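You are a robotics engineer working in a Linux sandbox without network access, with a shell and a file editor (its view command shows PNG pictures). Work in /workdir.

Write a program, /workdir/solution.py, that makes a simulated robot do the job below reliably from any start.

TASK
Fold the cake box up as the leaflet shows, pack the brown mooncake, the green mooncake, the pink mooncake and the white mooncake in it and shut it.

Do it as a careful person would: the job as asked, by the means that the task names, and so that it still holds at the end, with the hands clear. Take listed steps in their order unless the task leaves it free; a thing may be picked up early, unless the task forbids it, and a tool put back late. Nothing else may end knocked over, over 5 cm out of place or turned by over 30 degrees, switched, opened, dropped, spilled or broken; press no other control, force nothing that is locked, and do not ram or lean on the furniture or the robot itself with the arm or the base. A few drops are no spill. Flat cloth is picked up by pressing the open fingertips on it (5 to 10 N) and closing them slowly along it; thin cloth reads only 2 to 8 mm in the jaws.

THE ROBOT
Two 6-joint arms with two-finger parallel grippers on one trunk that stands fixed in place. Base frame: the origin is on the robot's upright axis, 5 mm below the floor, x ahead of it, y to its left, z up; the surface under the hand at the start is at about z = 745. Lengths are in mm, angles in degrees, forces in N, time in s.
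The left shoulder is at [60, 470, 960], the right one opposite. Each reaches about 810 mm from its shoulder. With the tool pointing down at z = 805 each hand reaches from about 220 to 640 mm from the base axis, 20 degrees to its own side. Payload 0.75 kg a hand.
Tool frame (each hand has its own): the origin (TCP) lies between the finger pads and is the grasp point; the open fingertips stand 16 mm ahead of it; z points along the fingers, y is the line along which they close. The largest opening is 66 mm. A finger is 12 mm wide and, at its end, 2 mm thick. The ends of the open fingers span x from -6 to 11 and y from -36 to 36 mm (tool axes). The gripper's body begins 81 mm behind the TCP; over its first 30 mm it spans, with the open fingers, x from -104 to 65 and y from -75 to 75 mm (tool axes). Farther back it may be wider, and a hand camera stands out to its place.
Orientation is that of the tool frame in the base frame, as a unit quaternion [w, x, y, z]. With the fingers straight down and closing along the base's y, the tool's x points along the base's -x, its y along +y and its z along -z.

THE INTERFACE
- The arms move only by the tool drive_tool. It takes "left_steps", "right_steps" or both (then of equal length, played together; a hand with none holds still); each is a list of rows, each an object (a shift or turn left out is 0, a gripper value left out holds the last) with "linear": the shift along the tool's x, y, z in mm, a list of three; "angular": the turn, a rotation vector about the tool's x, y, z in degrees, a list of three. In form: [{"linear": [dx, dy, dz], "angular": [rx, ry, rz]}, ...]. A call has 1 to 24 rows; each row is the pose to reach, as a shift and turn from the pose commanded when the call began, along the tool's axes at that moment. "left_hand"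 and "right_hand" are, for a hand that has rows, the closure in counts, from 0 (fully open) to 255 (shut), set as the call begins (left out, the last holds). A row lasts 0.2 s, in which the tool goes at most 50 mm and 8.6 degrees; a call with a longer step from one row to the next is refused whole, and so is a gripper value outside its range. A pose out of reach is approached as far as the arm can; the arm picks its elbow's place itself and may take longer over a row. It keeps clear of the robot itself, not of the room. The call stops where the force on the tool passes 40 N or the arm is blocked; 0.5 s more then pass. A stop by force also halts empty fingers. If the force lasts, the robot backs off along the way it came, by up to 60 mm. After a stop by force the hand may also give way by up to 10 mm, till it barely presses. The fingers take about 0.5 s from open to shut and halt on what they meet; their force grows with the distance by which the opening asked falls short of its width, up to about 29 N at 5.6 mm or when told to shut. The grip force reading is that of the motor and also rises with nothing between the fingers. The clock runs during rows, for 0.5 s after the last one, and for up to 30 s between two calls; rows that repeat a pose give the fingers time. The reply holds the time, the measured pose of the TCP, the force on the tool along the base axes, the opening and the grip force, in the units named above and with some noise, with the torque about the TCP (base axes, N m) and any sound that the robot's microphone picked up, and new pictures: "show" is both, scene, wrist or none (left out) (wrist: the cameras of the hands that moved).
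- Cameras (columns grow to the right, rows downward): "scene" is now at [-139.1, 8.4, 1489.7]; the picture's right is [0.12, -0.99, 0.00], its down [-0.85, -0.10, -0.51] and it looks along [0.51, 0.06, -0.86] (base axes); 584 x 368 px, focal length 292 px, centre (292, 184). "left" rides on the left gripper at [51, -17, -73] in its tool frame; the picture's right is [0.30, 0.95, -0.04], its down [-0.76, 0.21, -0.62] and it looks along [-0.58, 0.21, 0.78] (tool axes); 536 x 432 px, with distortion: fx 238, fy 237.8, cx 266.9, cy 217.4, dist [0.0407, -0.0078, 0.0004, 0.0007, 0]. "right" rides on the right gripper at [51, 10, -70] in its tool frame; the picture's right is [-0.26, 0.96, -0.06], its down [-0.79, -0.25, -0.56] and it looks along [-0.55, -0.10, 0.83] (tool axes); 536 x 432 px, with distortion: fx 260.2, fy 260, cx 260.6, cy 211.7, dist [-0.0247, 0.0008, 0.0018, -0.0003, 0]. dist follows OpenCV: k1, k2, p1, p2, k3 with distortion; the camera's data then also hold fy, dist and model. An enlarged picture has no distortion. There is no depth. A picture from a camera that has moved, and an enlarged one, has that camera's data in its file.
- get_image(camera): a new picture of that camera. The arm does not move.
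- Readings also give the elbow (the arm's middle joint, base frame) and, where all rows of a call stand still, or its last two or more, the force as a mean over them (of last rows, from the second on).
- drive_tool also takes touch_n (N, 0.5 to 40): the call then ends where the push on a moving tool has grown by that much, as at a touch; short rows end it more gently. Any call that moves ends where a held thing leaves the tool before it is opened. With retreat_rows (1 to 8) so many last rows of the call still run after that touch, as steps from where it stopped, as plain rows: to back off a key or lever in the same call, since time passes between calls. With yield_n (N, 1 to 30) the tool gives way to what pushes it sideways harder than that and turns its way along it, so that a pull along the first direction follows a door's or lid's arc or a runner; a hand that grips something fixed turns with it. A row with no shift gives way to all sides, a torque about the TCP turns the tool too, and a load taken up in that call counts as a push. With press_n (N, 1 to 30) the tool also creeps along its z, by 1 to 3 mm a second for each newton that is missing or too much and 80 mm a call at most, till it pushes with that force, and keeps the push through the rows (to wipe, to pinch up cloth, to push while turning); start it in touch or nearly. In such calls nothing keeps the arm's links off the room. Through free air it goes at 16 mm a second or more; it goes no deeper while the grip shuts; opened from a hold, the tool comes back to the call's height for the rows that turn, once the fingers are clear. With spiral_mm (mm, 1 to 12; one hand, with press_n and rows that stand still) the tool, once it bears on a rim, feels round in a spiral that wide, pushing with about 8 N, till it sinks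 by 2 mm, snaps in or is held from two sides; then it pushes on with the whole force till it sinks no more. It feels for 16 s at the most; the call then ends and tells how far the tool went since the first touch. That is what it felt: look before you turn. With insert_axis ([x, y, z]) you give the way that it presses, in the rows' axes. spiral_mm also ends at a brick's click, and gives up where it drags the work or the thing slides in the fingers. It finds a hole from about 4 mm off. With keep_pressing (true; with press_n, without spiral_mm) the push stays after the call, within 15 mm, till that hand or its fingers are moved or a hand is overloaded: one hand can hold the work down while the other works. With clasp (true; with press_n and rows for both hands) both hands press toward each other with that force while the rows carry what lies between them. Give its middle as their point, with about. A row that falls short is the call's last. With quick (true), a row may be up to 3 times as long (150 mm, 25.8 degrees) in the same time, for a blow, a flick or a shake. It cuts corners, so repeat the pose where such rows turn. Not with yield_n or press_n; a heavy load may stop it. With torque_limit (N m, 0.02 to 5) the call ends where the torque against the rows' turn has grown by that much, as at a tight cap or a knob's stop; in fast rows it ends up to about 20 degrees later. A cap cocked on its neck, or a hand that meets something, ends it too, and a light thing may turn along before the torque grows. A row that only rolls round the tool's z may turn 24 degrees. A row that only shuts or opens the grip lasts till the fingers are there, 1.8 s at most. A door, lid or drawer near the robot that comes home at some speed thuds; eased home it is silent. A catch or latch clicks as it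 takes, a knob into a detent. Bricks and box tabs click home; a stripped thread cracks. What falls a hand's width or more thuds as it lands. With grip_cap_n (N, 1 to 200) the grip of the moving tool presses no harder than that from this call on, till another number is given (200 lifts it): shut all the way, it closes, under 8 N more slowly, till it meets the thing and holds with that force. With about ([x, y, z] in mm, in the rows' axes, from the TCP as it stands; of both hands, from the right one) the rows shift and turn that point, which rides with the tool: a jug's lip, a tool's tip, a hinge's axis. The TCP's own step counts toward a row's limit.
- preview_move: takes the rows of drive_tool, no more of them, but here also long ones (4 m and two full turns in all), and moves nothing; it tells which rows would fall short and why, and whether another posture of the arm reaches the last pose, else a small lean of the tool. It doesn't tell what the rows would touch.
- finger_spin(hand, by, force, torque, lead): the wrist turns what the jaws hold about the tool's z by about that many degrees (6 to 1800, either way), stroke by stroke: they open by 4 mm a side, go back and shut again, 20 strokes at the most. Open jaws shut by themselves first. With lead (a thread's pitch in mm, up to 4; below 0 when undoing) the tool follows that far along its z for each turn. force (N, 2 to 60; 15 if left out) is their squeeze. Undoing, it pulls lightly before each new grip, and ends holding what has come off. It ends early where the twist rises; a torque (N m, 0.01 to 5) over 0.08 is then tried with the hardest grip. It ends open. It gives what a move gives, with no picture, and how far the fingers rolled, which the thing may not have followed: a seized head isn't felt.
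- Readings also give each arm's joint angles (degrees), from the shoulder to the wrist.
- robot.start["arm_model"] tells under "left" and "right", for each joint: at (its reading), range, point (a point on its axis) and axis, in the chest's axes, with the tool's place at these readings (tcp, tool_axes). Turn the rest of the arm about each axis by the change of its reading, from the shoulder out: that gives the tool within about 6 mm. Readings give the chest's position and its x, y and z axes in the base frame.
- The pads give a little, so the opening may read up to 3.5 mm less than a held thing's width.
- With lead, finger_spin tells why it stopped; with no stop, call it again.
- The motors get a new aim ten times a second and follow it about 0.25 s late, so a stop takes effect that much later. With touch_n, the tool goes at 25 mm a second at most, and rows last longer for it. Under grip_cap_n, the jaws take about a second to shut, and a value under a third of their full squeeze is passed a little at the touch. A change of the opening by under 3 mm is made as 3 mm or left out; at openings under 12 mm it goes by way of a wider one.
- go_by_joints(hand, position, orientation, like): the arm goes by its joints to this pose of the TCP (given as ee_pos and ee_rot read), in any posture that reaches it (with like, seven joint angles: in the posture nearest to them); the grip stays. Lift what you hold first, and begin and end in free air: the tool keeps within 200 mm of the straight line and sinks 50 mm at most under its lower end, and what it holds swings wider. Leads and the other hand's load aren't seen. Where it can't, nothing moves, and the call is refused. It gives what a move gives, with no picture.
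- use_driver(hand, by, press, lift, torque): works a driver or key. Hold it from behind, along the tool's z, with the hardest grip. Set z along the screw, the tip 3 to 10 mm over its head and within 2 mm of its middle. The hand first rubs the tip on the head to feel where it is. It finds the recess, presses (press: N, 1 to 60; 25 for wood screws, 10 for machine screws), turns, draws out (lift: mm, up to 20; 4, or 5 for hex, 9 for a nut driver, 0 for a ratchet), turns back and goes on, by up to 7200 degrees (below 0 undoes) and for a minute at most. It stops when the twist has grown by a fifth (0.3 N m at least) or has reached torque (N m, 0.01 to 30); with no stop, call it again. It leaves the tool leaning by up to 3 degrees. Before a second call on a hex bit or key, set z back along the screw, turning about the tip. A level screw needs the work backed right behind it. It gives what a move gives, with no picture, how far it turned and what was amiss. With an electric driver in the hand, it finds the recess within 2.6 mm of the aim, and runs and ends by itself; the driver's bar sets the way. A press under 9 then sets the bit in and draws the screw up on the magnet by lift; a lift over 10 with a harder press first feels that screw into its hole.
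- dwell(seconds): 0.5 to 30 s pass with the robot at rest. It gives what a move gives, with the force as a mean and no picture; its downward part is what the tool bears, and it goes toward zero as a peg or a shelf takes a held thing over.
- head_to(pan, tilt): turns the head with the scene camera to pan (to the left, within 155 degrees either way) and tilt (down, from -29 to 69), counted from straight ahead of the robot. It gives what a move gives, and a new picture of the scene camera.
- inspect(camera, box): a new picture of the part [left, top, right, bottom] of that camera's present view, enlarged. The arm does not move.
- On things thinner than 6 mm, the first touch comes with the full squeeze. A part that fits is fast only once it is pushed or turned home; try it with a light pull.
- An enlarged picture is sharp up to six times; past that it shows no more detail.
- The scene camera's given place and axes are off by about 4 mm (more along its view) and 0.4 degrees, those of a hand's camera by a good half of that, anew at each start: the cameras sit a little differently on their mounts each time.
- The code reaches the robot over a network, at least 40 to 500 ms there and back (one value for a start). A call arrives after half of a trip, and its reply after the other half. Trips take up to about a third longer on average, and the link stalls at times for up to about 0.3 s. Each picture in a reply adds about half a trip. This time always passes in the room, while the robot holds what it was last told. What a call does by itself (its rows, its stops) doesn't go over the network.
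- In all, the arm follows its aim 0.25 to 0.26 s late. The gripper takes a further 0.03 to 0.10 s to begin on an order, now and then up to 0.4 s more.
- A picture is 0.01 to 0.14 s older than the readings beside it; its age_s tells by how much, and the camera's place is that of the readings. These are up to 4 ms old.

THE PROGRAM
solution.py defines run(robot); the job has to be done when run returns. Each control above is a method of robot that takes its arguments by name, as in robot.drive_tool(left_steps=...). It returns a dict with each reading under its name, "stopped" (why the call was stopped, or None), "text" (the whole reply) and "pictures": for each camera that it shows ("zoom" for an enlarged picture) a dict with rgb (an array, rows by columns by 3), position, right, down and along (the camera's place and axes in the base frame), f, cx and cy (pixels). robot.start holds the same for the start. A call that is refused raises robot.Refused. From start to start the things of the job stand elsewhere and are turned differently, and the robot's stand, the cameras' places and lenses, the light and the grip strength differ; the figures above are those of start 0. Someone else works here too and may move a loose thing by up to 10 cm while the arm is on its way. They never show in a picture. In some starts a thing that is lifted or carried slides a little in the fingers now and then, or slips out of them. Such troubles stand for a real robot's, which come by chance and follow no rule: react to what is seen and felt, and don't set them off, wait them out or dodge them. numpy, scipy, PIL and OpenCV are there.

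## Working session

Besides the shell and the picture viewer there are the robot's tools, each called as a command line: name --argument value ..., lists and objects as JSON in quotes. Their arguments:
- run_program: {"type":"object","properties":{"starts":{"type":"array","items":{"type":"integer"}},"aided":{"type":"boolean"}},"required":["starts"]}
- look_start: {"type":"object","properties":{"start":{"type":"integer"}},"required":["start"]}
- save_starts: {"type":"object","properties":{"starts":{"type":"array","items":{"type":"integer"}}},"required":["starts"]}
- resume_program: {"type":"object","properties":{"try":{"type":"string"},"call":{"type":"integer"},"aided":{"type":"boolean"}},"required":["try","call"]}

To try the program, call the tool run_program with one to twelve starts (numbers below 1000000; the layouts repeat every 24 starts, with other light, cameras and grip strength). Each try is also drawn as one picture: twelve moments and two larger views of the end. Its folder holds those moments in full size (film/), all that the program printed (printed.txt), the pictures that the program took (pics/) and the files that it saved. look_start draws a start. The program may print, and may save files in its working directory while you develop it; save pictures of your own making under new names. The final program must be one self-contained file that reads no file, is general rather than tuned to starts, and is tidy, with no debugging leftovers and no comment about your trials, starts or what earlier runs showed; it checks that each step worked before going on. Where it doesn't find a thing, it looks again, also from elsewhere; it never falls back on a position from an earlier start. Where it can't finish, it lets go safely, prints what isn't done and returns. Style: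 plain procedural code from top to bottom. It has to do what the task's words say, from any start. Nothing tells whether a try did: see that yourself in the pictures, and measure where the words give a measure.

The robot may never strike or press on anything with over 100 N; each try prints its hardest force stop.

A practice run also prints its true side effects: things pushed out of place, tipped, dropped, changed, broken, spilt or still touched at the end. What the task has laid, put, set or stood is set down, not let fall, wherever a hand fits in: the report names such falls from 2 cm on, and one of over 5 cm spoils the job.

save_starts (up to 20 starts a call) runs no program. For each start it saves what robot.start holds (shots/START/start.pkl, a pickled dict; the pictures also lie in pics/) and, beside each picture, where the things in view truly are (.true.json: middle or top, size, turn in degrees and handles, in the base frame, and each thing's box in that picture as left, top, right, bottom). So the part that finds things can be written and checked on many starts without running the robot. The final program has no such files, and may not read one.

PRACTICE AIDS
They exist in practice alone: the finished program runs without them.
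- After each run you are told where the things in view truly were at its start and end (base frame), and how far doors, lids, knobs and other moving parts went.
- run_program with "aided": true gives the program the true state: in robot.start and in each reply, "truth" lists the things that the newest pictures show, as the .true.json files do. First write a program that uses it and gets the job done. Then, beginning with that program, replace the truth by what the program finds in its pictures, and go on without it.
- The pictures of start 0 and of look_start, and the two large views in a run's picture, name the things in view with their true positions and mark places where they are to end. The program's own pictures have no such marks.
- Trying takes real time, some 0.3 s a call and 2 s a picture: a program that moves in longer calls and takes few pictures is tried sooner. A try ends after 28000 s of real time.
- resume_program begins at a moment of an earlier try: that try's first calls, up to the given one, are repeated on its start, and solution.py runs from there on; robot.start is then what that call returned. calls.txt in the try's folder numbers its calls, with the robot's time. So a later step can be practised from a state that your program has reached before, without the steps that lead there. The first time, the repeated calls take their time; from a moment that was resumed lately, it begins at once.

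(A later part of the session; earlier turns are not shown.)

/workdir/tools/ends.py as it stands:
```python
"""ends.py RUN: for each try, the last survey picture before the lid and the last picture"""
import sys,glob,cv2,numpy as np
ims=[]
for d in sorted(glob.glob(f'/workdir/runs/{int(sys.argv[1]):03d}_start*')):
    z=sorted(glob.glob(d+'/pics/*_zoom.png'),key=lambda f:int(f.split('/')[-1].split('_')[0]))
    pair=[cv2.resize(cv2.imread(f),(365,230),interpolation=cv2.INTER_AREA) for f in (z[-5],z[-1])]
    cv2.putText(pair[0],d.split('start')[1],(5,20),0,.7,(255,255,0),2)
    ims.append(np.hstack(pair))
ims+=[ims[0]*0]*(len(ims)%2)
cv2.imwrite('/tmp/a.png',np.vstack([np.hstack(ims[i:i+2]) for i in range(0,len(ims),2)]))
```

run_program --starts '[4835,4836,4837,4838,4839,4840,4841,4842,4843,4844,4845,4846]'

```text
start 4835: the program ran to its end; ended at 1575 s after 829 calls; force stops 0; side effects: none; picture: runs/106_start4835/film.png
truly, at the start (base frame, mm): cake box middle [486.0, 288.0, 735.0], turned -32.0 degrees; brown mooncake middle [423.0, -79.0, 747.0], turned -118.0 degrees; cake box inside top [487.0, 289.0, 736.0], turned -32.0 degrees; green mooncake middle [290.0, -183.0, 747.0], turned -1.0 degrees; pink mooncake middle [583.0, -70.0, 747.0], turned 150.0 degrees; white mooncake middle [529.0, 21.0, 747.0], turned -173.0 degrees; cake box left front ear middle [336.0, 260.0, 735.0], turned to -0.0 degrees (shut 90.0, open 0.0); cake box left side middle [391.0, 347.0, 735.0], turned to -0.0 degrees (shut 90.0, open 0.0); cake box front wall middle [431.0, 201.0, 735.0], turned to -0.0 degrees (shut 90.0, open 0.0); cake box wall top middle [416.0, 176.0, 735.0], turned to -0.0 degrees (shut 90.0, open 0.0); cake box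 inner wall middle [401.0, 152.0, 735.0], turned to -0.0 degrees (shut 90.0, open 0.0); cake box left back ear middle [445.0, 433.0, 735.0], turned to 0.0 degrees (shut 90.0, open 0.0); cake box right front ear middle [526.0, 141.0, 735.0], turned to -0.0 degrees (shut 90.0, open 0.0); cake box back wall middle [540.0, 374.0, 735.0], turned to -0.0 degrees (shut 90.0, open 0.0); cake box right side middle [581.0, 228.0, 735.0], turned to -0.0 degrees (shut 90.0, open 0.0)
truly, at the end (base frame, mm): cake box middle [403.0, -18.0, 735.0], turned 0.0 degrees
truly, parts that move: cake box left front ear turns from 90 (shut) to 0 (open) degrees: -0 at the start, -15.6 to 148.1 on the way, 89.6 at the end; cake box left side turns from 90 (shut) to 0 (open) degrees: -0 at the start, -0 to 141.9 on the way, 89 at the end; cake box front wall turns from 90 (shut) to 0 (open) degrees: -0 at the start, -2.2 to 92.6 on the way, 89.5 at the end; cake box wall top turns from 90 (shut) to 0 (open) degrees: -0 at the start, -0.1 to 85.6 on the way, 82.9 at the end; cake box inner wall turns from 90 (shut) to 0 (open) degrees: -0 at the start, -0 to 124.5 on the way, 96.3 at the end; cake box left back ear turns from 90 (shut) to 0 (open) degrees: 0 at the start, -15.6 to 148.4 on the way, 89.5 at the end; cake box right front ear turns from 90 (shut) to 0 (open) degrees: -0 at the start, -15.7 to 146.7 on the way, 89.6 at the end; cake box back wall turns from 90 (shut) to 0 (open) degrees: -0 at the start, -2.8 to 90.5 on the way, 88.9 at the end
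The box is folded, packed and shut.

start 4836: the program ran to its end; ended at 1518 s after 790 calls; force stops 0; side effects: none; picture: runs/106_start4836/film.png
truly, at the start (base frame, mm): cake box middle [416.0, 22.0, 751.0], turned 14.0 degrees; brown mooncake middle [438.0, -201.0, 764.0], turned 20.0 degrees; cake box inside top [416.0, 24.0, 752.0], turned 14.0 degrees; green mooncake middle [343.0, -290.0, 764.0], turned -156.0 degrees; pink mooncake middle [315.0, -201.0, 764.0], turned 108.0 degrees; white mooncake middle [564.0, -297.0, 764.0], turned 137.0 degrees; cake box left side middle [308.0, -5.0, 751.0], turned to 0.0 degrees (shut 90.0, open 0.0); cake box left back ear middle [283.0, 94.0, 751.0], turned to 0.0 degrees (shut 90.0, open 0.0); cake box back wall middle [391.0, 121.0, 751.0], turned to -0.0 degrees (shut 90.0, open 0.0); cake box left front ear middle [333.0, -105.0, 751.0], turned to -0.0 degrees (shut 90.0, open 0.0); cake box left lid wing middle [268.0, 194.0, 751.0], turned to 0.0 degrees (shut 90.0, open 0.0); cake box front wall middle [441.0, -77.0, 751.0], turned to -0.0 degrees (shut 90.0, open 0.0); cake box lid middle [368.0, 216.0, 751.0], turned to -0.0 degrees (shut 90.0, open 0.0); cake box wall top middle [449.0, -105.0, 751.0], turned to -0.0 degrees (shut 90.0, open 0.0); cake box inner wall middle [455.0, -132.0, 751.0], turned to -0.0 degrees (shut 90.0, open 0.0); cake box right side middle [525.0, 50.0, 751.0], turned to -0.0 degrees (shut 90.0, open 0.0)
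truly, at the end (base frame, mm): cake box middle [385.0, -30.0, 751.0], turned -4.0 degrees
truly, parts that move: cake box left side turns from 90 (shut) to 0 (open) degrees: 0 at the start, 0 to 144.9 on the way, 88.9 at the end; cake box left back ear turns from 90 (shut) to 0 (open) degrees: 0 at the start, -23.7 to 148.1 on the way, 89.6 at the end; cake box back wall turns from 90 (shut) to 0 (open) degrees: -0 at the start, -2.6 to 90.5 on the way, 87.6 at the end; cake box left front ear turns from 90 (shut) to 0 (open) degrees: -0 at the start, -23.7 to 147.4 on the way, 89.6 at the end; cake box left lid wing turns from 90 (shut) to 0 (open) degrees: 0 at the start, 0 to 153.4 on the way, 88.1 at the end; cake box front wall turns from 90 (shut) to 0 (open) degrees: -0 at the start, -3.2 to 91.6 on the way, 89.5 at the end; cake box lid turns from 90 (shut) to 0 (open) degrees: -0 at the start, -0.2 to 93.2 on the way, 93.2 at the end; cake box wall top turns from 90 (shut) to 0 (open) degrees: -0 at the start, -0.1 to 82.1 on the way, 80.4 at the end
The box is folded, packed and shut.

start 4837: the program ran to its end; ended at 1709 s after 756 calls; force stops 0; side effects: none; picture: runs/106_start4837/film.png
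truly, at the start (base frame, mm): cake box middle [433.0, 76.0, 742.0], turned 20.0 degrees; brown mooncake middle [263.0, -230.0, 755.0], turned 6.0 degrees; cake box inside top [433.0, 77.0, 744.0], turned 20.0 degrees; green mooncake middle [437.0, -327.0, 755.0], turned -60.0 degrees; pink mooncake middle [557.0, -183.0, 755.0], turned 54.0 degrees; white mooncake middle [360.0, -149.0, 755.0], turned 117.0 degrees; cake box left side middle [328.0, 37.0, 742.0], turned to -0.0 degrees (shut 90.0, open 0.0); cake box left back ear middle [293.0, 133.0, 742.0], turned to 0.0 degrees (shut 90.0, open 0.0); cake box left front ear middle [363.0, -59.0, 742.0], turned to -0.0 degrees (shut 90.0, open 0.0); cake box back wall middle [398.0, 172.0, 742.0], turned to -0.0 degrees (shut 90.0, open 0.0); cake box front wall middle [468.0, -20.0, 742.0], turned to -0.0 degrees (shut 90.0, open 0.0); cake box wall top middle [478.0, -48.0, 742.0], turned to -0.0 degrees (shut 90.0, open 0.0); cake box inner wall middle [488.0, -74.0, 742.0], turned to -0.0 degrees (shut 90.0, open 0.0); cake box left lid wing middle [269.0, 231.0, 742.0], turned to 0.0 degrees (shut 90.0, open 0.0); cake box right side middle [539.0, 114.0, 742.0], turned to -0.0 degrees (shut 90.0, open 0.0); cake box lid middle [365.0, 263.0, 742.0], turned to 0.0 degrees (shut 90.0, open 0.0)
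truly, at the end (base frame, mm): cake box middle [377.0, -26.0, 742.0], turned -3.0 degrees
truly, parts that move: cake box left side turns from 90 (shut) to 0 (open) degrees: -0 at the start, -0 to 142.9 on the way, 88.8 at the end; cake box left back ear turns from 90 (shut) to 0 (open) degrees: 0 at the start, -18.7 to 148.7 on the way, 89.7 at the end; cake box left front ear turns from 90 (shut) to 0 (open) degrees: -0 at the start, -18.8 to 148.1 on the way, 89.6 at the end; cake box back wall turns from 90 (shut) to 0 (open) degrees: -0 at the start, -1.8 to 90.5 on the way, 88.6 at the end; cake box front wall turns from 90 (shut) to 0 (open) degrees: -0 at the start, -2.8 to 92.4 on the way, 89.5 at the end; cake box wall top turns from 90 (shut) to 0 (open) degrees: -0 at the start, -0.1 to 82.3 on the way, 80.7 at the end; cake box inner wall turns from 90 (shut) to 0 (open) degrees: -0 at the start, -0 to 120.9 on the way, 98.4 at the end; cake box left lid wing turns from 90 (shut) to 0 (open) degrees: 0 at the start, 0 to 152.6 on the way, 88.4 at the end
The box is folded, packed and shut.

start 4838: the program ran to its end; ended at 1576 s after 836 calls; force stops 0; side effects: none; picture: runs/106_start4838/film.png
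truly, at the start (base frame, mm): cake box middle [425.0, 167.0, 751.0], turned 21.0 degrees; brown mooncake middle [301.0, -47.0, 762.0], turned -23.0 degrees; cake box inside top [425.0, 169.0, 752.0], turned 21.0 degrees; green mooncake middle [405.0, -322.0, 762.0], turned 106.0 degrees; pink mooncake middle [591.0, -75.0, 762.0], turned -75.0 degrees; white mooncake middle [378.0, -120.0, 762.0], turned 135.0 degrees; cake box left side middle [321.0, 126.0, 751.0], turned to -0.0 degrees (shut 90.0, open 0.0); cake box left back ear middle [284.0, 221.0, 751.0], turned to 0.0 degrees (shut 90.0, open 0.0); cake box left front ear middle [358.0, 31.0, 751.0], turned to -0.0 degrees (shut 90.0, open 0.0); cake box back wall middle [388.0, 262.0, 751.0], turned to -0.0 degrees (shut 90.0, open 0.0); cake box front wall middle [462.0, 72.0, 751.0], turned to -0.0 degrees (shut 90.0, open 0.0); cake box wall top middle [473.0, 45.0, 751.0], turned to -0.0 degrees (shut 90.0, open 0.0); cake box left lid wing middle [257.0, 319.0, 751.0], turned to 0.0 degrees (shut 90.0, open 0.0); cake box inner wall middle [483.0, 18.0, 751.0], turned to -0.0 degrees (shut 90.0, open 0.0); cake box right side middle [530.0, 208.0, 751.0], turned to -0.0 degrees (shut 90.0, open 0.0); cake box lid middle [353.0, 353.0, 751.0], turned to 0.0 degrees (shut 90.0, open 0.0)
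truly, at the end (base frame, mm): cake box middle [371.0, -38.0, 751.0], turned -4.0 degrees
truly, parts that move: cake box left side turns from 90 (shut) to 0 (open) degrees: -0 at the start, -0 to 151.3 on the way, 89 at the end; cake box left back ear turns from 90 (shut) to 0 (open) degrees: 0 at the start, -46.2 to 148.5 on the way, 89.4 at the end; cake box left front ear turns from 90 (shut) to 0 (open) degrees: -0 at the start, -46.2 to 147.6 on the way, 89.6 at the end; cake box back wall turns from 90 (shut) to 0 (open) degrees: -0 at the start, -1.4 to 90.5 on the way, 87.6 at the end; cake box front wall turns from 90 (shut) to 0 (open) degrees: -0 at the start, -1 to 91.3 on the way, 89.5 at the end; cake box wall top turns from 90 (shut) to 0 (open) degrees: -0 at the start, -0.1 to 85 on the way, 82.6 at the end; cake box left lid wing turns from 90 (shut) to 0 (open) degrees: 0 at the start, 0 to 154.9 on the way, 88.5 at the end; cake box inner wall turns from 90 (shut) to 0 (open) degrees: -0 at the start, -0 to 121.6 on the way, 96.5 at the end
The box is folded, packed and shut.

start 4839: the program ran to its end; ended at 1903 s after 851 calls; force stops 0; side effects: none; picture: runs/106_start4839/film.png
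truly, at the start (base frame, mm): cake box middle [444.0, 25.0, 749.0], turned 21.0 degrees; brown mooncake middle [698.0, -157.0, 761.0], turned 177.0 degrees; cake box inside top [444.0, 26.0, 750.0], turned 21.0 degrees; green mooncake middle [399.0, -168.0, 761.0], turned -173.0 degrees; pink mooncake middle [290.0, -156.0, 761.0], turned -60.0 degrees; white mooncake middle [472.0, -299.0, 761.0], turned 55.0 degrees; cake box left back ear middle [303.0, 79.0, 749.0], turned to 0.0 degrees (shut 90.0, open 0.0); cake box back wall middle [407.0, 120.0, 749.0], turned to -0.0 degrees (shut 90.0, open 0.0); cake box left side middle [340.0, -16.0, 749.0], turned to -0.0 degrees (shut 90.0, open 0.0); cake box left lid wing middle [276.0, 177.0, 749.0], turned to 0.0 degrees (shut 90.0, open 0.0); cake box lid middle [372.0, 210.0, 749.0], turned to 0.0 degrees (shut 90.0, open 0.0); cake box left front ear middle [377.0, -111.0, 749.0], turned to -0.0 degrees (shut 90.0, open 0.0); cake box right back ear middle [511.0, 160.0, 749.0], turned to 0.0 degrees (shut 90.0, open 0.0); cake box front wall middle [481.0, -70.0, 749.0], turned to -0.0 degrees (shut 90.0, open 0.0); cake box right side middle [549.0, 66.0, 749.0], turned to -0.0 degrees (shut 90.0, open 0.0); cake box right lid wing middle [465.0, 250.0, 749.0], turned to 0.0 degrees (shut 90.0, open 0.0)
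truly, at the end (base frame, mm): cake box middle [369.0, -31.0, 749.0], turned -4.0 degrees
truly, parts that move: cake box left back ear turns from 90 (shut) to 0 (open) degrees: 0 at the start, -21.4 to 148.7 on the way, 90.4 at the end; cake box back wall turns from 90 (shut) to 0 (open) degrees: -0 at the start, -1.9 to 90.5 on the way, 87.9 at the end; cake box left side turns from 90 (shut) to 0 (open) degrees: -0 at the start, -0 to 144 on the way, 88.9 at the end; cake box left lid wing turns from 90 (shut) to 0 (open) degrees: 0 at the start, 0 to 151.2 on the way, 87.9 at the end; cake box lid turns from 90 (shut) to 0 (open) degrees: 0 at the start, -0.3 to 93.2 on the way, 93.2 at the end; cake box left front ear turns from 90 (shut) to 0 (open) degrees: -0 at the start, -21.5 to 147.5 on the way, 89.6 at the end; cake box right back ear turns from 90 (shut) to 0 (open) degrees: 0 at the start, -16.5 to 148.6 on the way, 90.4 at the end; cake box front wall turns from 90 (shut) to 0 (open) degrees: -0 at the start, -2.3 to 91.7 on the way, 89.5 at the end
The box is folded, packed and shut.

start 4840: the program ran to its end; ended at 1689 s after 772 calls; force stops 0; side effects: none; picture: runs/106_start4840/film.png
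truly, at the start (base frame, mm): cake box middle [520.0, 250.0, 743.0], turned -6.0 degrees; brown mooncake middle [391.0, 28.0, 754.0], turned 17.0 degrees; cake box inside top [520.0, 252.0, 744.0], turned -6.0 degrees; green mooncake middle [555.0, 14.0, 754.0], turned -73.0 degrees; pink mooncake middle [322.0, 15.0, 754.0], turned 86.0 degrees; white mooncake middle [368.0, -155.0, 754.0], turned 78.0 degrees; cake box left side middle [409.0, 263.0, 743.0], turned to -0.0 degrees (shut 90.0, open 0.0); cake box left front ear middle [398.0, 161.0, 743.0], turned to -0.0 degrees (shut 90.0, open 0.0); cake box left back ear middle [420.0, 364.0, 743.0], turned to 0.0 degrees (shut 90.0, open 0.0); cake box inner wall middle [502.0, 91.0, 743.0], turned to -0.0 degrees (shut 90.0, open 0.0); cake box front wall middle [509.0, 148.0, 743.0], turned to -0.0 degrees (shut 90.0, open 0.0); cake box wall top middle [506.0, 120.0, 743.0], turned to -0.0 degrees (shut 90.0, open 0.0); cake box back wall middle [532.0, 352.0, 743.0], turned to -0.0 degrees (shut 90.0, open 0.0); cake box left lid wing middle [442.0, 463.0, 743.0], turned to 0.0 degrees (shut 90.0, open 0.0); cake box lid middle [543.0, 448.0, 743.0], turned to 0.0 degrees (shut 90.0, open 0.0); cake box right side middle [632.0, 237.0, 743.0], turned to -0.0 degrees (shut 90.0, open 0.0)
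truly, at the end (base frame, mm): cake box middle [377.0, -27.0, 743.0], turned -3.0 degrees; cake box inside top [377.0, -25.0, 744.0], turned -3.0 degrees
truly, parts that move: cake box left side turns from 90 (shut) to 0 (open) degrees: -0 at the start, -0 to 142.5 on the way, 88.9 at the end; cake box left front ear turns from 90 (shut) to 0 (open) degrees: -0 at the start, -17.7 to 147.6 on the way, 89.6 at the end; cake box left back ear turns from 90 (shut) to 0 (open) degrees: 0 at the start, -17.6 to 148 on the way, 89.8 at the end; cake box inner wall turns from 90 (shut) to 0 (open) degrees: -0 at the start, -0 to 121.4 on the way, 97.7 at the end; cake box front wall turns from 90 (shut) to 0 (open) degrees: -0 at the start, -2.2 to 92.1 on the way, 89.5 at the end; cake box wall top turns from 90 (shut) to 0 (open) degrees: -0 at the start, -0.1 to 83 on the way, 81.4 at the end; cake box back wall turns from 90 (shut) to 0 (open) degrees: -0 at the start, -1.6 to 90.5 on the way, 87.6 at the end; cake box left lid wing turns from 90 (shut) to 0 (open) degrees: 0 at the start, 0 to 151.9 on the way, 87.9 at the end
The box is folded, packed and shut.

start 4841: the program ran to its end; ended at 1575 s after 820 calls; force stops 0; side effects: none; picture: runs/106_start4841/film.png
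truly, at the start (base frame, mm): cake box middle [368.0, 280.0, 744.0], turned -22.0 degrees; brown mooncake middle [436.0, -58.0, 755.0], turned -46.0 degrees; cake box inside top [369.0, 282.0, 745.0], turned -22.0 degrees; green mooncake middle [523.0, -154.0, 755.0], turned 159.0 degrees; pink mooncake middle [378.0, 23.0, 755.0], turned 71.0 degrees; white mooncake middle [522.0, 58.0, 755.0], turned -144.0 degrees; cake box back wall middle [406.0, 375.0, 744.0], turned to -0.0 degrees (shut 90.0, open 0.0); cake box right side middle [472.0, 238.0, 744.0], turned to 0.0 degrees (shut 90.0, open 0.0); cake box right back ear middle [510.0, 333.0, 744.0], turned to 0.0 degrees (shut 90.0, open 0.0); cake box front wall middle [330.0, 185.0, 744.0], turned to 0.0 degrees (shut 90.0, open 0.0); cake box left side middle [264.0, 322.0, 744.0], turned to 0.0 degrees (shut 90.0, open 0.0); cake box left back ear middle [302.0, 416.0, 744.0], turned to 0.0 degrees (shut 90.0, open 0.0); cake box right front ear middle [434.0, 143.0, 744.0], turned to -0.0 degrees (shut 90.0, open 0.0); cake box lid middle [442.0, 465.0, 744.0], turned to 0.0 degrees (shut 90.0, open 0.0); cake box wall top middle [319.0, 158.0, 744.0], turned to 0.0 degrees (shut 90.0, open 0.0); cake box right lid wing middle [538.0, 430.0, 744.0], turned to 0.0 degrees (shut 90.0, open 0.0)
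truly, at the end (base frame, mm): cake box middle [372.0, -31.0, 744.0], turned -3.0 degrees
truly, parts that move: cake box back wall turns from 90 (shut) to 0 (open) degrees: -0 at the start, -2.2 to 90.5 on the way, 88.7 at the end; cake box right side turns from 90 (shut) to 0 (open) degrees: 0 at the start, 0 to 140.4 on the way, 89.4 at the end; cake box right back ear turns from 90 (shut) to 0 (open) degrees: 0 at the start, -11.7 to 149.5 on the way, 89.7 at the end; cake box front wall turns from 90 (shut) to 0 (open) degrees: 0 at the start, -2 to 92.2 on the way, 89.5 at the end; cake box left side turns from 90 (shut) to 0 (open) degrees: 0 at the start, 0 to 144.8 on the way, 89 at the end; cake box left back ear turns from 90 (shut) to 0 (open) degrees: 0 at the start, -23.2 to 148.3 on the way, 89.6 at the end; cake box right front ear turns from 90 (shut) to 0 (open) degrees: -0 at the start, -11.7 to 146.5 on the way, 89.6 at the end; cake box lid turns from 90 (shut) to 0 (open) degrees: 0 at the start, -0.2 to 92.6 on the way, 92.6 at the end
The box is folded, packed and shut.

start 4842: the program ran to its end; ended at 1588 s after 824 calls; force stops 0; side effects: none; picture: runs/106_start4842/film.png
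truly, at the start (base frame, mm): cake box middle [371.0, 134.0, 745.0], turned -10.0 degrees; brown mooncake middle [537.0, -134.0, 758.0], turned -74.0 degrees; cake box inside top [371.0, 136.0, 747.0], turned -10.0 degrees; green mooncake middle [511.0, -265.0, 758.0], turned 124.0 degrees; pink mooncake middle [395.0, -173.0, 758.0], turned 49.0 degrees; white mooncake middle [307.0, -223.0, 758.0], turned 11.0 degrees; cake box front wall middle [354.0, 33.0, 745.0], turned to -0.0 degrees (shut 90.0, open 0.0); cake box wall top middle [349.0, 5.0, 745.0], turned to -0.0 degrees (shut 90.0, open 0.0); cake box inner wall middle [344.0, -23.0, 745.0], turned to -0.0 degrees (shut 90.0, open 0.0); cake box left front ear middle [243.0, 52.0, 745.0], turned to -0.0 degrees (shut 90.0, open 0.0); cake box right front ear middle [464.0, 15.0, 745.0], turned to -0.0 degrees (shut 90.0, open 0.0); cake box left side middle [260.0, 153.0, 745.0], turned to -0.0 degrees (shut 90.0, open 0.0); cake box right side middle [481.0, 116.0, 745.0], turned to -0.0 degrees (shut 90.0, open 0.0); cake box back wall middle [388.0, 235.0, 745.0], turned to -0.0 degrees (shut 90.0, open 0.0); cake box left back ear middle [277.0, 253.0, 745.0], turned to 0.0 degrees (shut 90.0, open 0.0); cake box right back ear middle [498.0, 216.0, 745.0], turned to 0.0 degrees (shut 90.0, open 0.0)
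truly, at the end (base frame, mm): cake box middle [379.0, -29.0, 745.0], turned -3.0 degrees
truly, parts that move: cake box front wall turns from 90 (shut) to 0 (open) degrees: -0 at the start, -0.5 to 92 on the way, 89.4 at the end; cake box wall top turns from 90 (shut) to 0 (open) degrees: -0 at the start, -0.1 to 89 on the way, 86 at the end; cake box inner wall turns from 90 (shut) to 0 (open) degrees: -0 at the start, -0 to 124.6 on the way, 93.2 at the end; cake box left front ear turns from 90 (shut) to 0 (open) degrees: -0 at the start, -27.9 to 147.6 on the way, 89.6 at the end; cake box right front ear turns from 90 (shut) to 0 (open) degrees: -0 at the start, -15 to 147.2 on the way, 89.6 at the end; cake box left side turns from 90 (shut) to 0 (open) degrees: -0 at the start, -0 to 146.9 on the way, 89.1 at the end; cake box right side turns from 90 (shut) to 0 (open) degrees: -0 at the start, -0 to 141.8 on the way, 89.4 at the end; cake box back wall turns from 90 (shut) to 0 (open) degrees: -0 at the start, -1.2 to 90.5 on the way, 88.6 at the end
The box is folded, packed and shut.

start 4843: the program ran to its end; ended at 1770 s after 806 calls; force stops 0; side effects: none; picture: runs/106_start4843/film.png
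truly, at the start (base frame, mm): cake box middle [445.0, 139.0, 735.0], turned -22.0 degrees; brown mooncake middle [321.0, -91.0, 747.0], turned 128.0 degrees; cake box inside top [445.0, 141.0, 736.0], turned -22.0 degrees; green mooncake middle [432.0, -260.0, 747.0], turned 152.0 degrees; pink mooncake middle [500.0, -95.0, 747.0], turned -105.0 degrees; white mooncake middle [281.0, -143.0, 747.0], turned -46.0 degrees; cake box left front ear middle [302.0, 87.0, 735.0], turned to -0.0 degrees (shut 90.0, open 0.0); cake box front wall middle [406.0, 45.0, 735.0], turned to -0.0 degrees (shut 90.0, open 0.0); cake box wall top middle [395.0, 18.0, 735.0], turned to -0.0 degrees (shut 90.0, open 0.0); cake box left side middle [341.0, 182.0, 735.0], turned to -0.0 degrees (shut 90.0, open 0.0); cake box inner wall middle [384.0, -8.0, 735.0], turned to -0.0 degrees (shut 90.0, open 0.0); cake box right front ear middle [509.0, 2.0, 735.0], turned to -0.0 degrees (shut 90.0, open 0.0); cake box left back ear middle [380.0, 276.0, 735.0], turned to 0.0 degrees (shut 90.0, open 0.0); cake box right side middle [548.0, 97.0, 735.0], turned to -0.0 degrees (shut 90.0, open 0.0); cake box back wall middle [483.0, 234.0, 735.0], turned to -0.0 degrees (shut 90.0, open 0.0); cake box right back ear middle [587.0, 191.0, 735.0], turned to 0.0 degrees (shut 90.0, open 0.0)
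truly, at the end (base frame, mm): cake box middle [377.0, -27.0, 735.0], turned -3.0 degrees; cake box inside top [377.0, -25.0, 736.0], turned -3.0 degrees
truly, parts that move: cake box left front ear turns from 90 (shut) to 0 (open) degrees: -0 at the start, -19.6 to 148 on the way, 89.6 at the end; cake box front wall turns from 90 (shut) to 0 (open) degrees: -0 at the start, -2.9 to 91.9 on the way, 89.5 at the end; cake box wall top turns from 90 (shut) to 0 (open) degrees: -0 at the start, -0.1 to 83.7 on the way, 81.3 at the end; cake box left side turns from 90 (shut) to 0 (open) degrees: -0 at the start, -0 to 143.3 on the way, 88.9 at the end; cake box inner wall turns from 90 (shut) to 0 (open) degrees: -0 at the start, -0 to 123 on the way, 97.8 at the end; cake box right front ear turns from 90 (shut) to 0 (open) degrees: -0 at the start, -14.8 to 147.1 on the way, 89.6 at the end; cake box left back ear turns from 90 (shut) to 0 (open) degrees: 0 at the start, -19.6 to 147.7 on the way, 89.8 at the end; cake box right side turns from 90 (shut) to 0 (open) degrees: -0 at the start, -0 to 141.7 on the way, 89.4 at the end
The box is folded, packed and shut.

start 4844: the program ran to its end; ended at 1416 s after 764 calls; force stops 0; side effects: none; picture: runs/106_start4844/film.png
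truly, at the start (base frame, mm): cake box middle [416.0, 367.0, 735.0], turned 13.0 degrees; brown mooncake middle [439.0, -59.0, 745.0], turned -139.0 degrees; cake box inside top [415.0, 369.0, 736.0], turned 13.0 degrees; green mooncake middle [441.0, -172.0, 745.0], turned -77.0 degrees; pink mooncake middle [417.0, 59.0, 745.0], turned 44.0 degrees; white mooncake middle [554.0, -107.0, 745.0], turned -101.0 degrees; cake box left side middle [306.0, 342.0, 735.0], turned to -0.0 degrees (shut 90.0, open 0.0); cake box left front ear middle [330.0, 242.0, 735.0], turned to -0.0 degrees (shut 90.0, open 0.0); cake box front wall middle [439.0, 267.0, 735.0], turned to -0.0 degrees (shut 90.0, open 0.0); cake box left back ear middle [284.0, 441.0, 735.0], turned to 0.0 degrees (shut 90.0, open 0.0); cake box wall top middle [445.0, 239.0, 735.0], turned to -0.0 degrees (shut 90.0, open 0.0); cake box back wall middle [393.0, 467.0, 735.0], turned to -0.0 degrees (shut 90.0, open 0.0); cake box inner wall middle [451.0, 212.0, 735.0], turned to -0.0 degrees (shut 90.0, open 0.0); cake box right side middle [525.0, 392.0, 735.0], turned to -0.0 degrees (shut 90.0, open 0.0); cake box right front ear middle [548.0, 292.0, 735.0], turned to -0.0 degrees (shut 90.0, open 0.0); cake box right back ear middle [502.0, 491.0, 735.0], turned to 0.0 degrees (shut 90.0, open 0.0)
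truly, at the end (base frame, mm): cake box middle [374.0, -32.0, 735.0], turned -5.0 degrees
truly, parts that move: cake box left side turns from 90 (shut) to 0 (open) degrees: -0 at the start, -0 to 143.9 on the way, 88.9 at the end; cake box left front ear turns from 90 (shut) to 0 (open) degrees: -0 at the start, -21.3 to 147.2 on the way, 89.6 at the end; cake box front wall turns from 90 (shut) to 0 (open) degrees: -0 at the start, -2.5 to 91.9 on the way, 89.5 at the end; cake box left back ear turns from 90 (shut) to 0 (open) degrees: 0 at the start, -21.2 to 148.8 on the way, 89.4 at the end; cake box wall top turns from 90 (shut) to 0 (open) degrees: -0 at the start, -0.1 to 82.3 on the way, 80.6 at the end; cake box back wall turns from 90 (shut) to 0 (open) degrees: -0 at the start, -3 to 90.5 on the way, 87.5 at the end; cake box inner wall turns from 90 (shut) to 0 (open) degrees: -0 at the start, -0 to 122 on the way, 98.5 at the end; cake box right side turns from 90 (shut) to 0 (open) degrees: -0 at the start, -0 to 141.3 on the way, 89.5 at the end
The box is folded, packed and shut.

start 4845: the program ran to its end; ended at 1793 s after 813 calls; force stops 0; side effects: none; picture: runs/106_start4845/film.png
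truly, at the start (base frame, mm): cake box middle [377.0, 345.0, 734.0], turned -3.0 degrees; brown mooncake middle [471.0, 108.0, 747.0], turned -57.0 degrees; cake box inside top [377.0, 347.0, 736.0], turned -3.0 degrees; green mooncake middle [365.0, 22.0, 747.0], turned 164.0 degrees; pink mooncake middle [293.0, 4.0, 747.0], turned -21.0 degrees; white mooncake middle [530.0, 207.0, 747.0], turned 43.0 degrees; cake box right side middle [489.0, 340.0, 734.0], turned to -0.0 degrees (shut 90.0, open 0.0); cake box back wall middle [382.0, 447.0, 734.0], turned to -0.0 degrees (shut 90.0, open 0.0); cake box right back ear middle [494.0, 441.0, 734.0], turned to 0.0 degrees (shut 90.0, open 0.0); cake box inner wall middle [370.0, 186.0, 734.0], turned to -0.0 degrees (shut 90.0, open 0.0); cake box front wall middle [372.0, 243.0, 734.0], turned to -0.0 degrees (shut 90.0, open 0.0); cake box left side middle [265.0, 350.0, 734.0], turned to -0.0 degrees (shut 90.0, open 0.0); cake box right front ear middle [484.0, 237.0, 734.0], turned to -0.0 degrees (shut 90.0, open 0.0); cake box wall top middle [371.0, 214.0, 734.0], turned to -0.0 degrees (shut 90.0, open 0.0); cake box left back ear middle [270.0, 452.0, 734.0], turned to 0.0 degrees (shut 90.0, open 0.0); cake box lid middle [387.0, 544.0, 734.0], turned to 0.0 degrees (shut 90.0, open 0.0)
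truly, at the end (base frame, mm): cake box middle [373.0, -28.0, 734.0], turned -2.0 degrees
truly, parts that move: cake box right side turns from 90 (shut) to 0 (open) degrees: -0 at the start, -0 to 142.2 on the way, 89.4 at the end; cake box back wall turns from 90 (shut) to 0 (open) degrees: -0 at the start, -1.8 to 90.5 on the way, 88.6 at the end; cake box right back ear turns from 90 (shut) to 0 (open) degrees: 0 at the start, -16.3 to 149.2 on the way, 90.6 at the end; cake box inner wall turns from 90 (shut) to 0 (open) degrees: -0 at the start, -0 to 122.1 on the way, 98.4 at the end; cake box front wall turns from 90 (shut) to 0 (open) degrees: -0 at the start, -2.4 to 92.4 on the way, 89.5 at the end; cake box left side turns from 90 (shut) to 0 (open) degrees: -0 at the start, -0 to 142.2 on the way, 88.9 at the end; cake box right front ear turns from 90 (shut) to 0 (open) degrees: -0 at the start, -16.3 to 148.9 on the way, 89.6 at the end; cake box wall top turns from 90 (shut) to 0 (open) degrees: -0 at the start, -0.1 to 82.5 on the way, 80.7 at the end
The box is folded, packed and shut.

start 4846: the program ran to its end; ended at 1607 s after 844 calls; force stops 0; side effects: none; picture: runs/106_start4846/film.png
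truly, at the start (base frame, mm): cake box middle [484.0, 246.0, 749.0], turned 2.0 degrees; brown mooncake middle [537.0, -91.0, 761.0], turned 34.0 degrees; cake box inside top [484.0, 248.0, 751.0], turned 2.0 degrees; green mooncake middle [400.0, -31.0, 761.0], turned 15.0 degrees; pink mooncake middle [460.0, 22.0, 761.0], turned -170.0 degrees; white mooncake middle [417.0, -115.0, 761.0], turned -117.0 degrees; cake box left side middle [372.0, 243.0, 749.0], turned to -0.0 degrees (shut 90.0, open 0.0); cake box left front ear middle [375.0, 141.0, 749.0], turned to -0.0 degrees (shut 90.0, open 0.0); cake box left back ear middle [370.0, 345.0, 749.0], turned to 0.0 degrees (shut 90.0, open 0.0); cake box front wall middle [487.0, 144.0, 749.0], turned to -0.0 degrees (shut 90.0, open 0.0); cake box back wall middle [481.0, 348.0, 749.0], turned to -0.0 degrees (shut 90.0, open 0.0); cake box wall top middle [488.0, 115.0, 749.0], turned to -0.0 degrees (shut 90.0, open 0.0); cake box inner wall middle [489.0, 87.0, 749.0], turned to -0.0 degrees (shut 90.0, open 0.0); cake box left lid wing middle [377.0, 446.0, 749.0], turned to 0.0 degrees (shut 90.0, open 0.0); cake box right side middle [596.0, 249.0, 749.0], turned to -0.0 degrees (shut 90.0, open 0.0); cake box lid middle [479.0, 445.0, 749.0], turned to 0.0 degrees (shut 90.0, open 0.0)
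truly, at the end (base frame, mm): cake box middle [412.0, -32.0, 749.0], turned -3.0 degrees
truly, parts that move: cake box left side turns from 90 (shut) to 0 (open) degrees: -0 at the start, -0 to 142.9 on the way, 89 at the end; cake box left front ear turns from 90 (shut) to 0 (open) degrees: -0 at the start, -18.4 to 147.9 on the way, 89.6 at the end; cake box left back ear turns from 90 (shut) to 0 (open) degrees: 0 at the start, -18.4 to 148.3 on the way, 90 at the end; cake box front wall turns from 90 (shut) to 0 (open) degrees: -0 at the start, -3.5 to 92.5 on the way, 89.4 at the end; cake box back wall turns from 90 (shut) to 0 (open) degrees: -0 at the start, -2.4 to 90.5 on the way, 87.6 at the end; cake box wall top turns from 90 (shut) to 0 (open) degrees: -0 at the start, -0.3 to 88.5 on the way, 85.4 at the end; cake box inner wall turns from 90 (shut) to 0 (open) degrees: -0 at the start, -0 to 124.6 on the way, 93.8 at the end; cake box left lid wing turns from 90 (shut) to 0 (open) degrees: 0 at the start, 0 to 150.6 on the way, 87.9 at the end
The box is folded, packed and shut.
```

```bash
cd /workdir && python3 tools/ends.py 088 && cp /tmp/a.png /tmp/ends088.png; python3 tools/ends.py 106
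```

```text
(no output)
```

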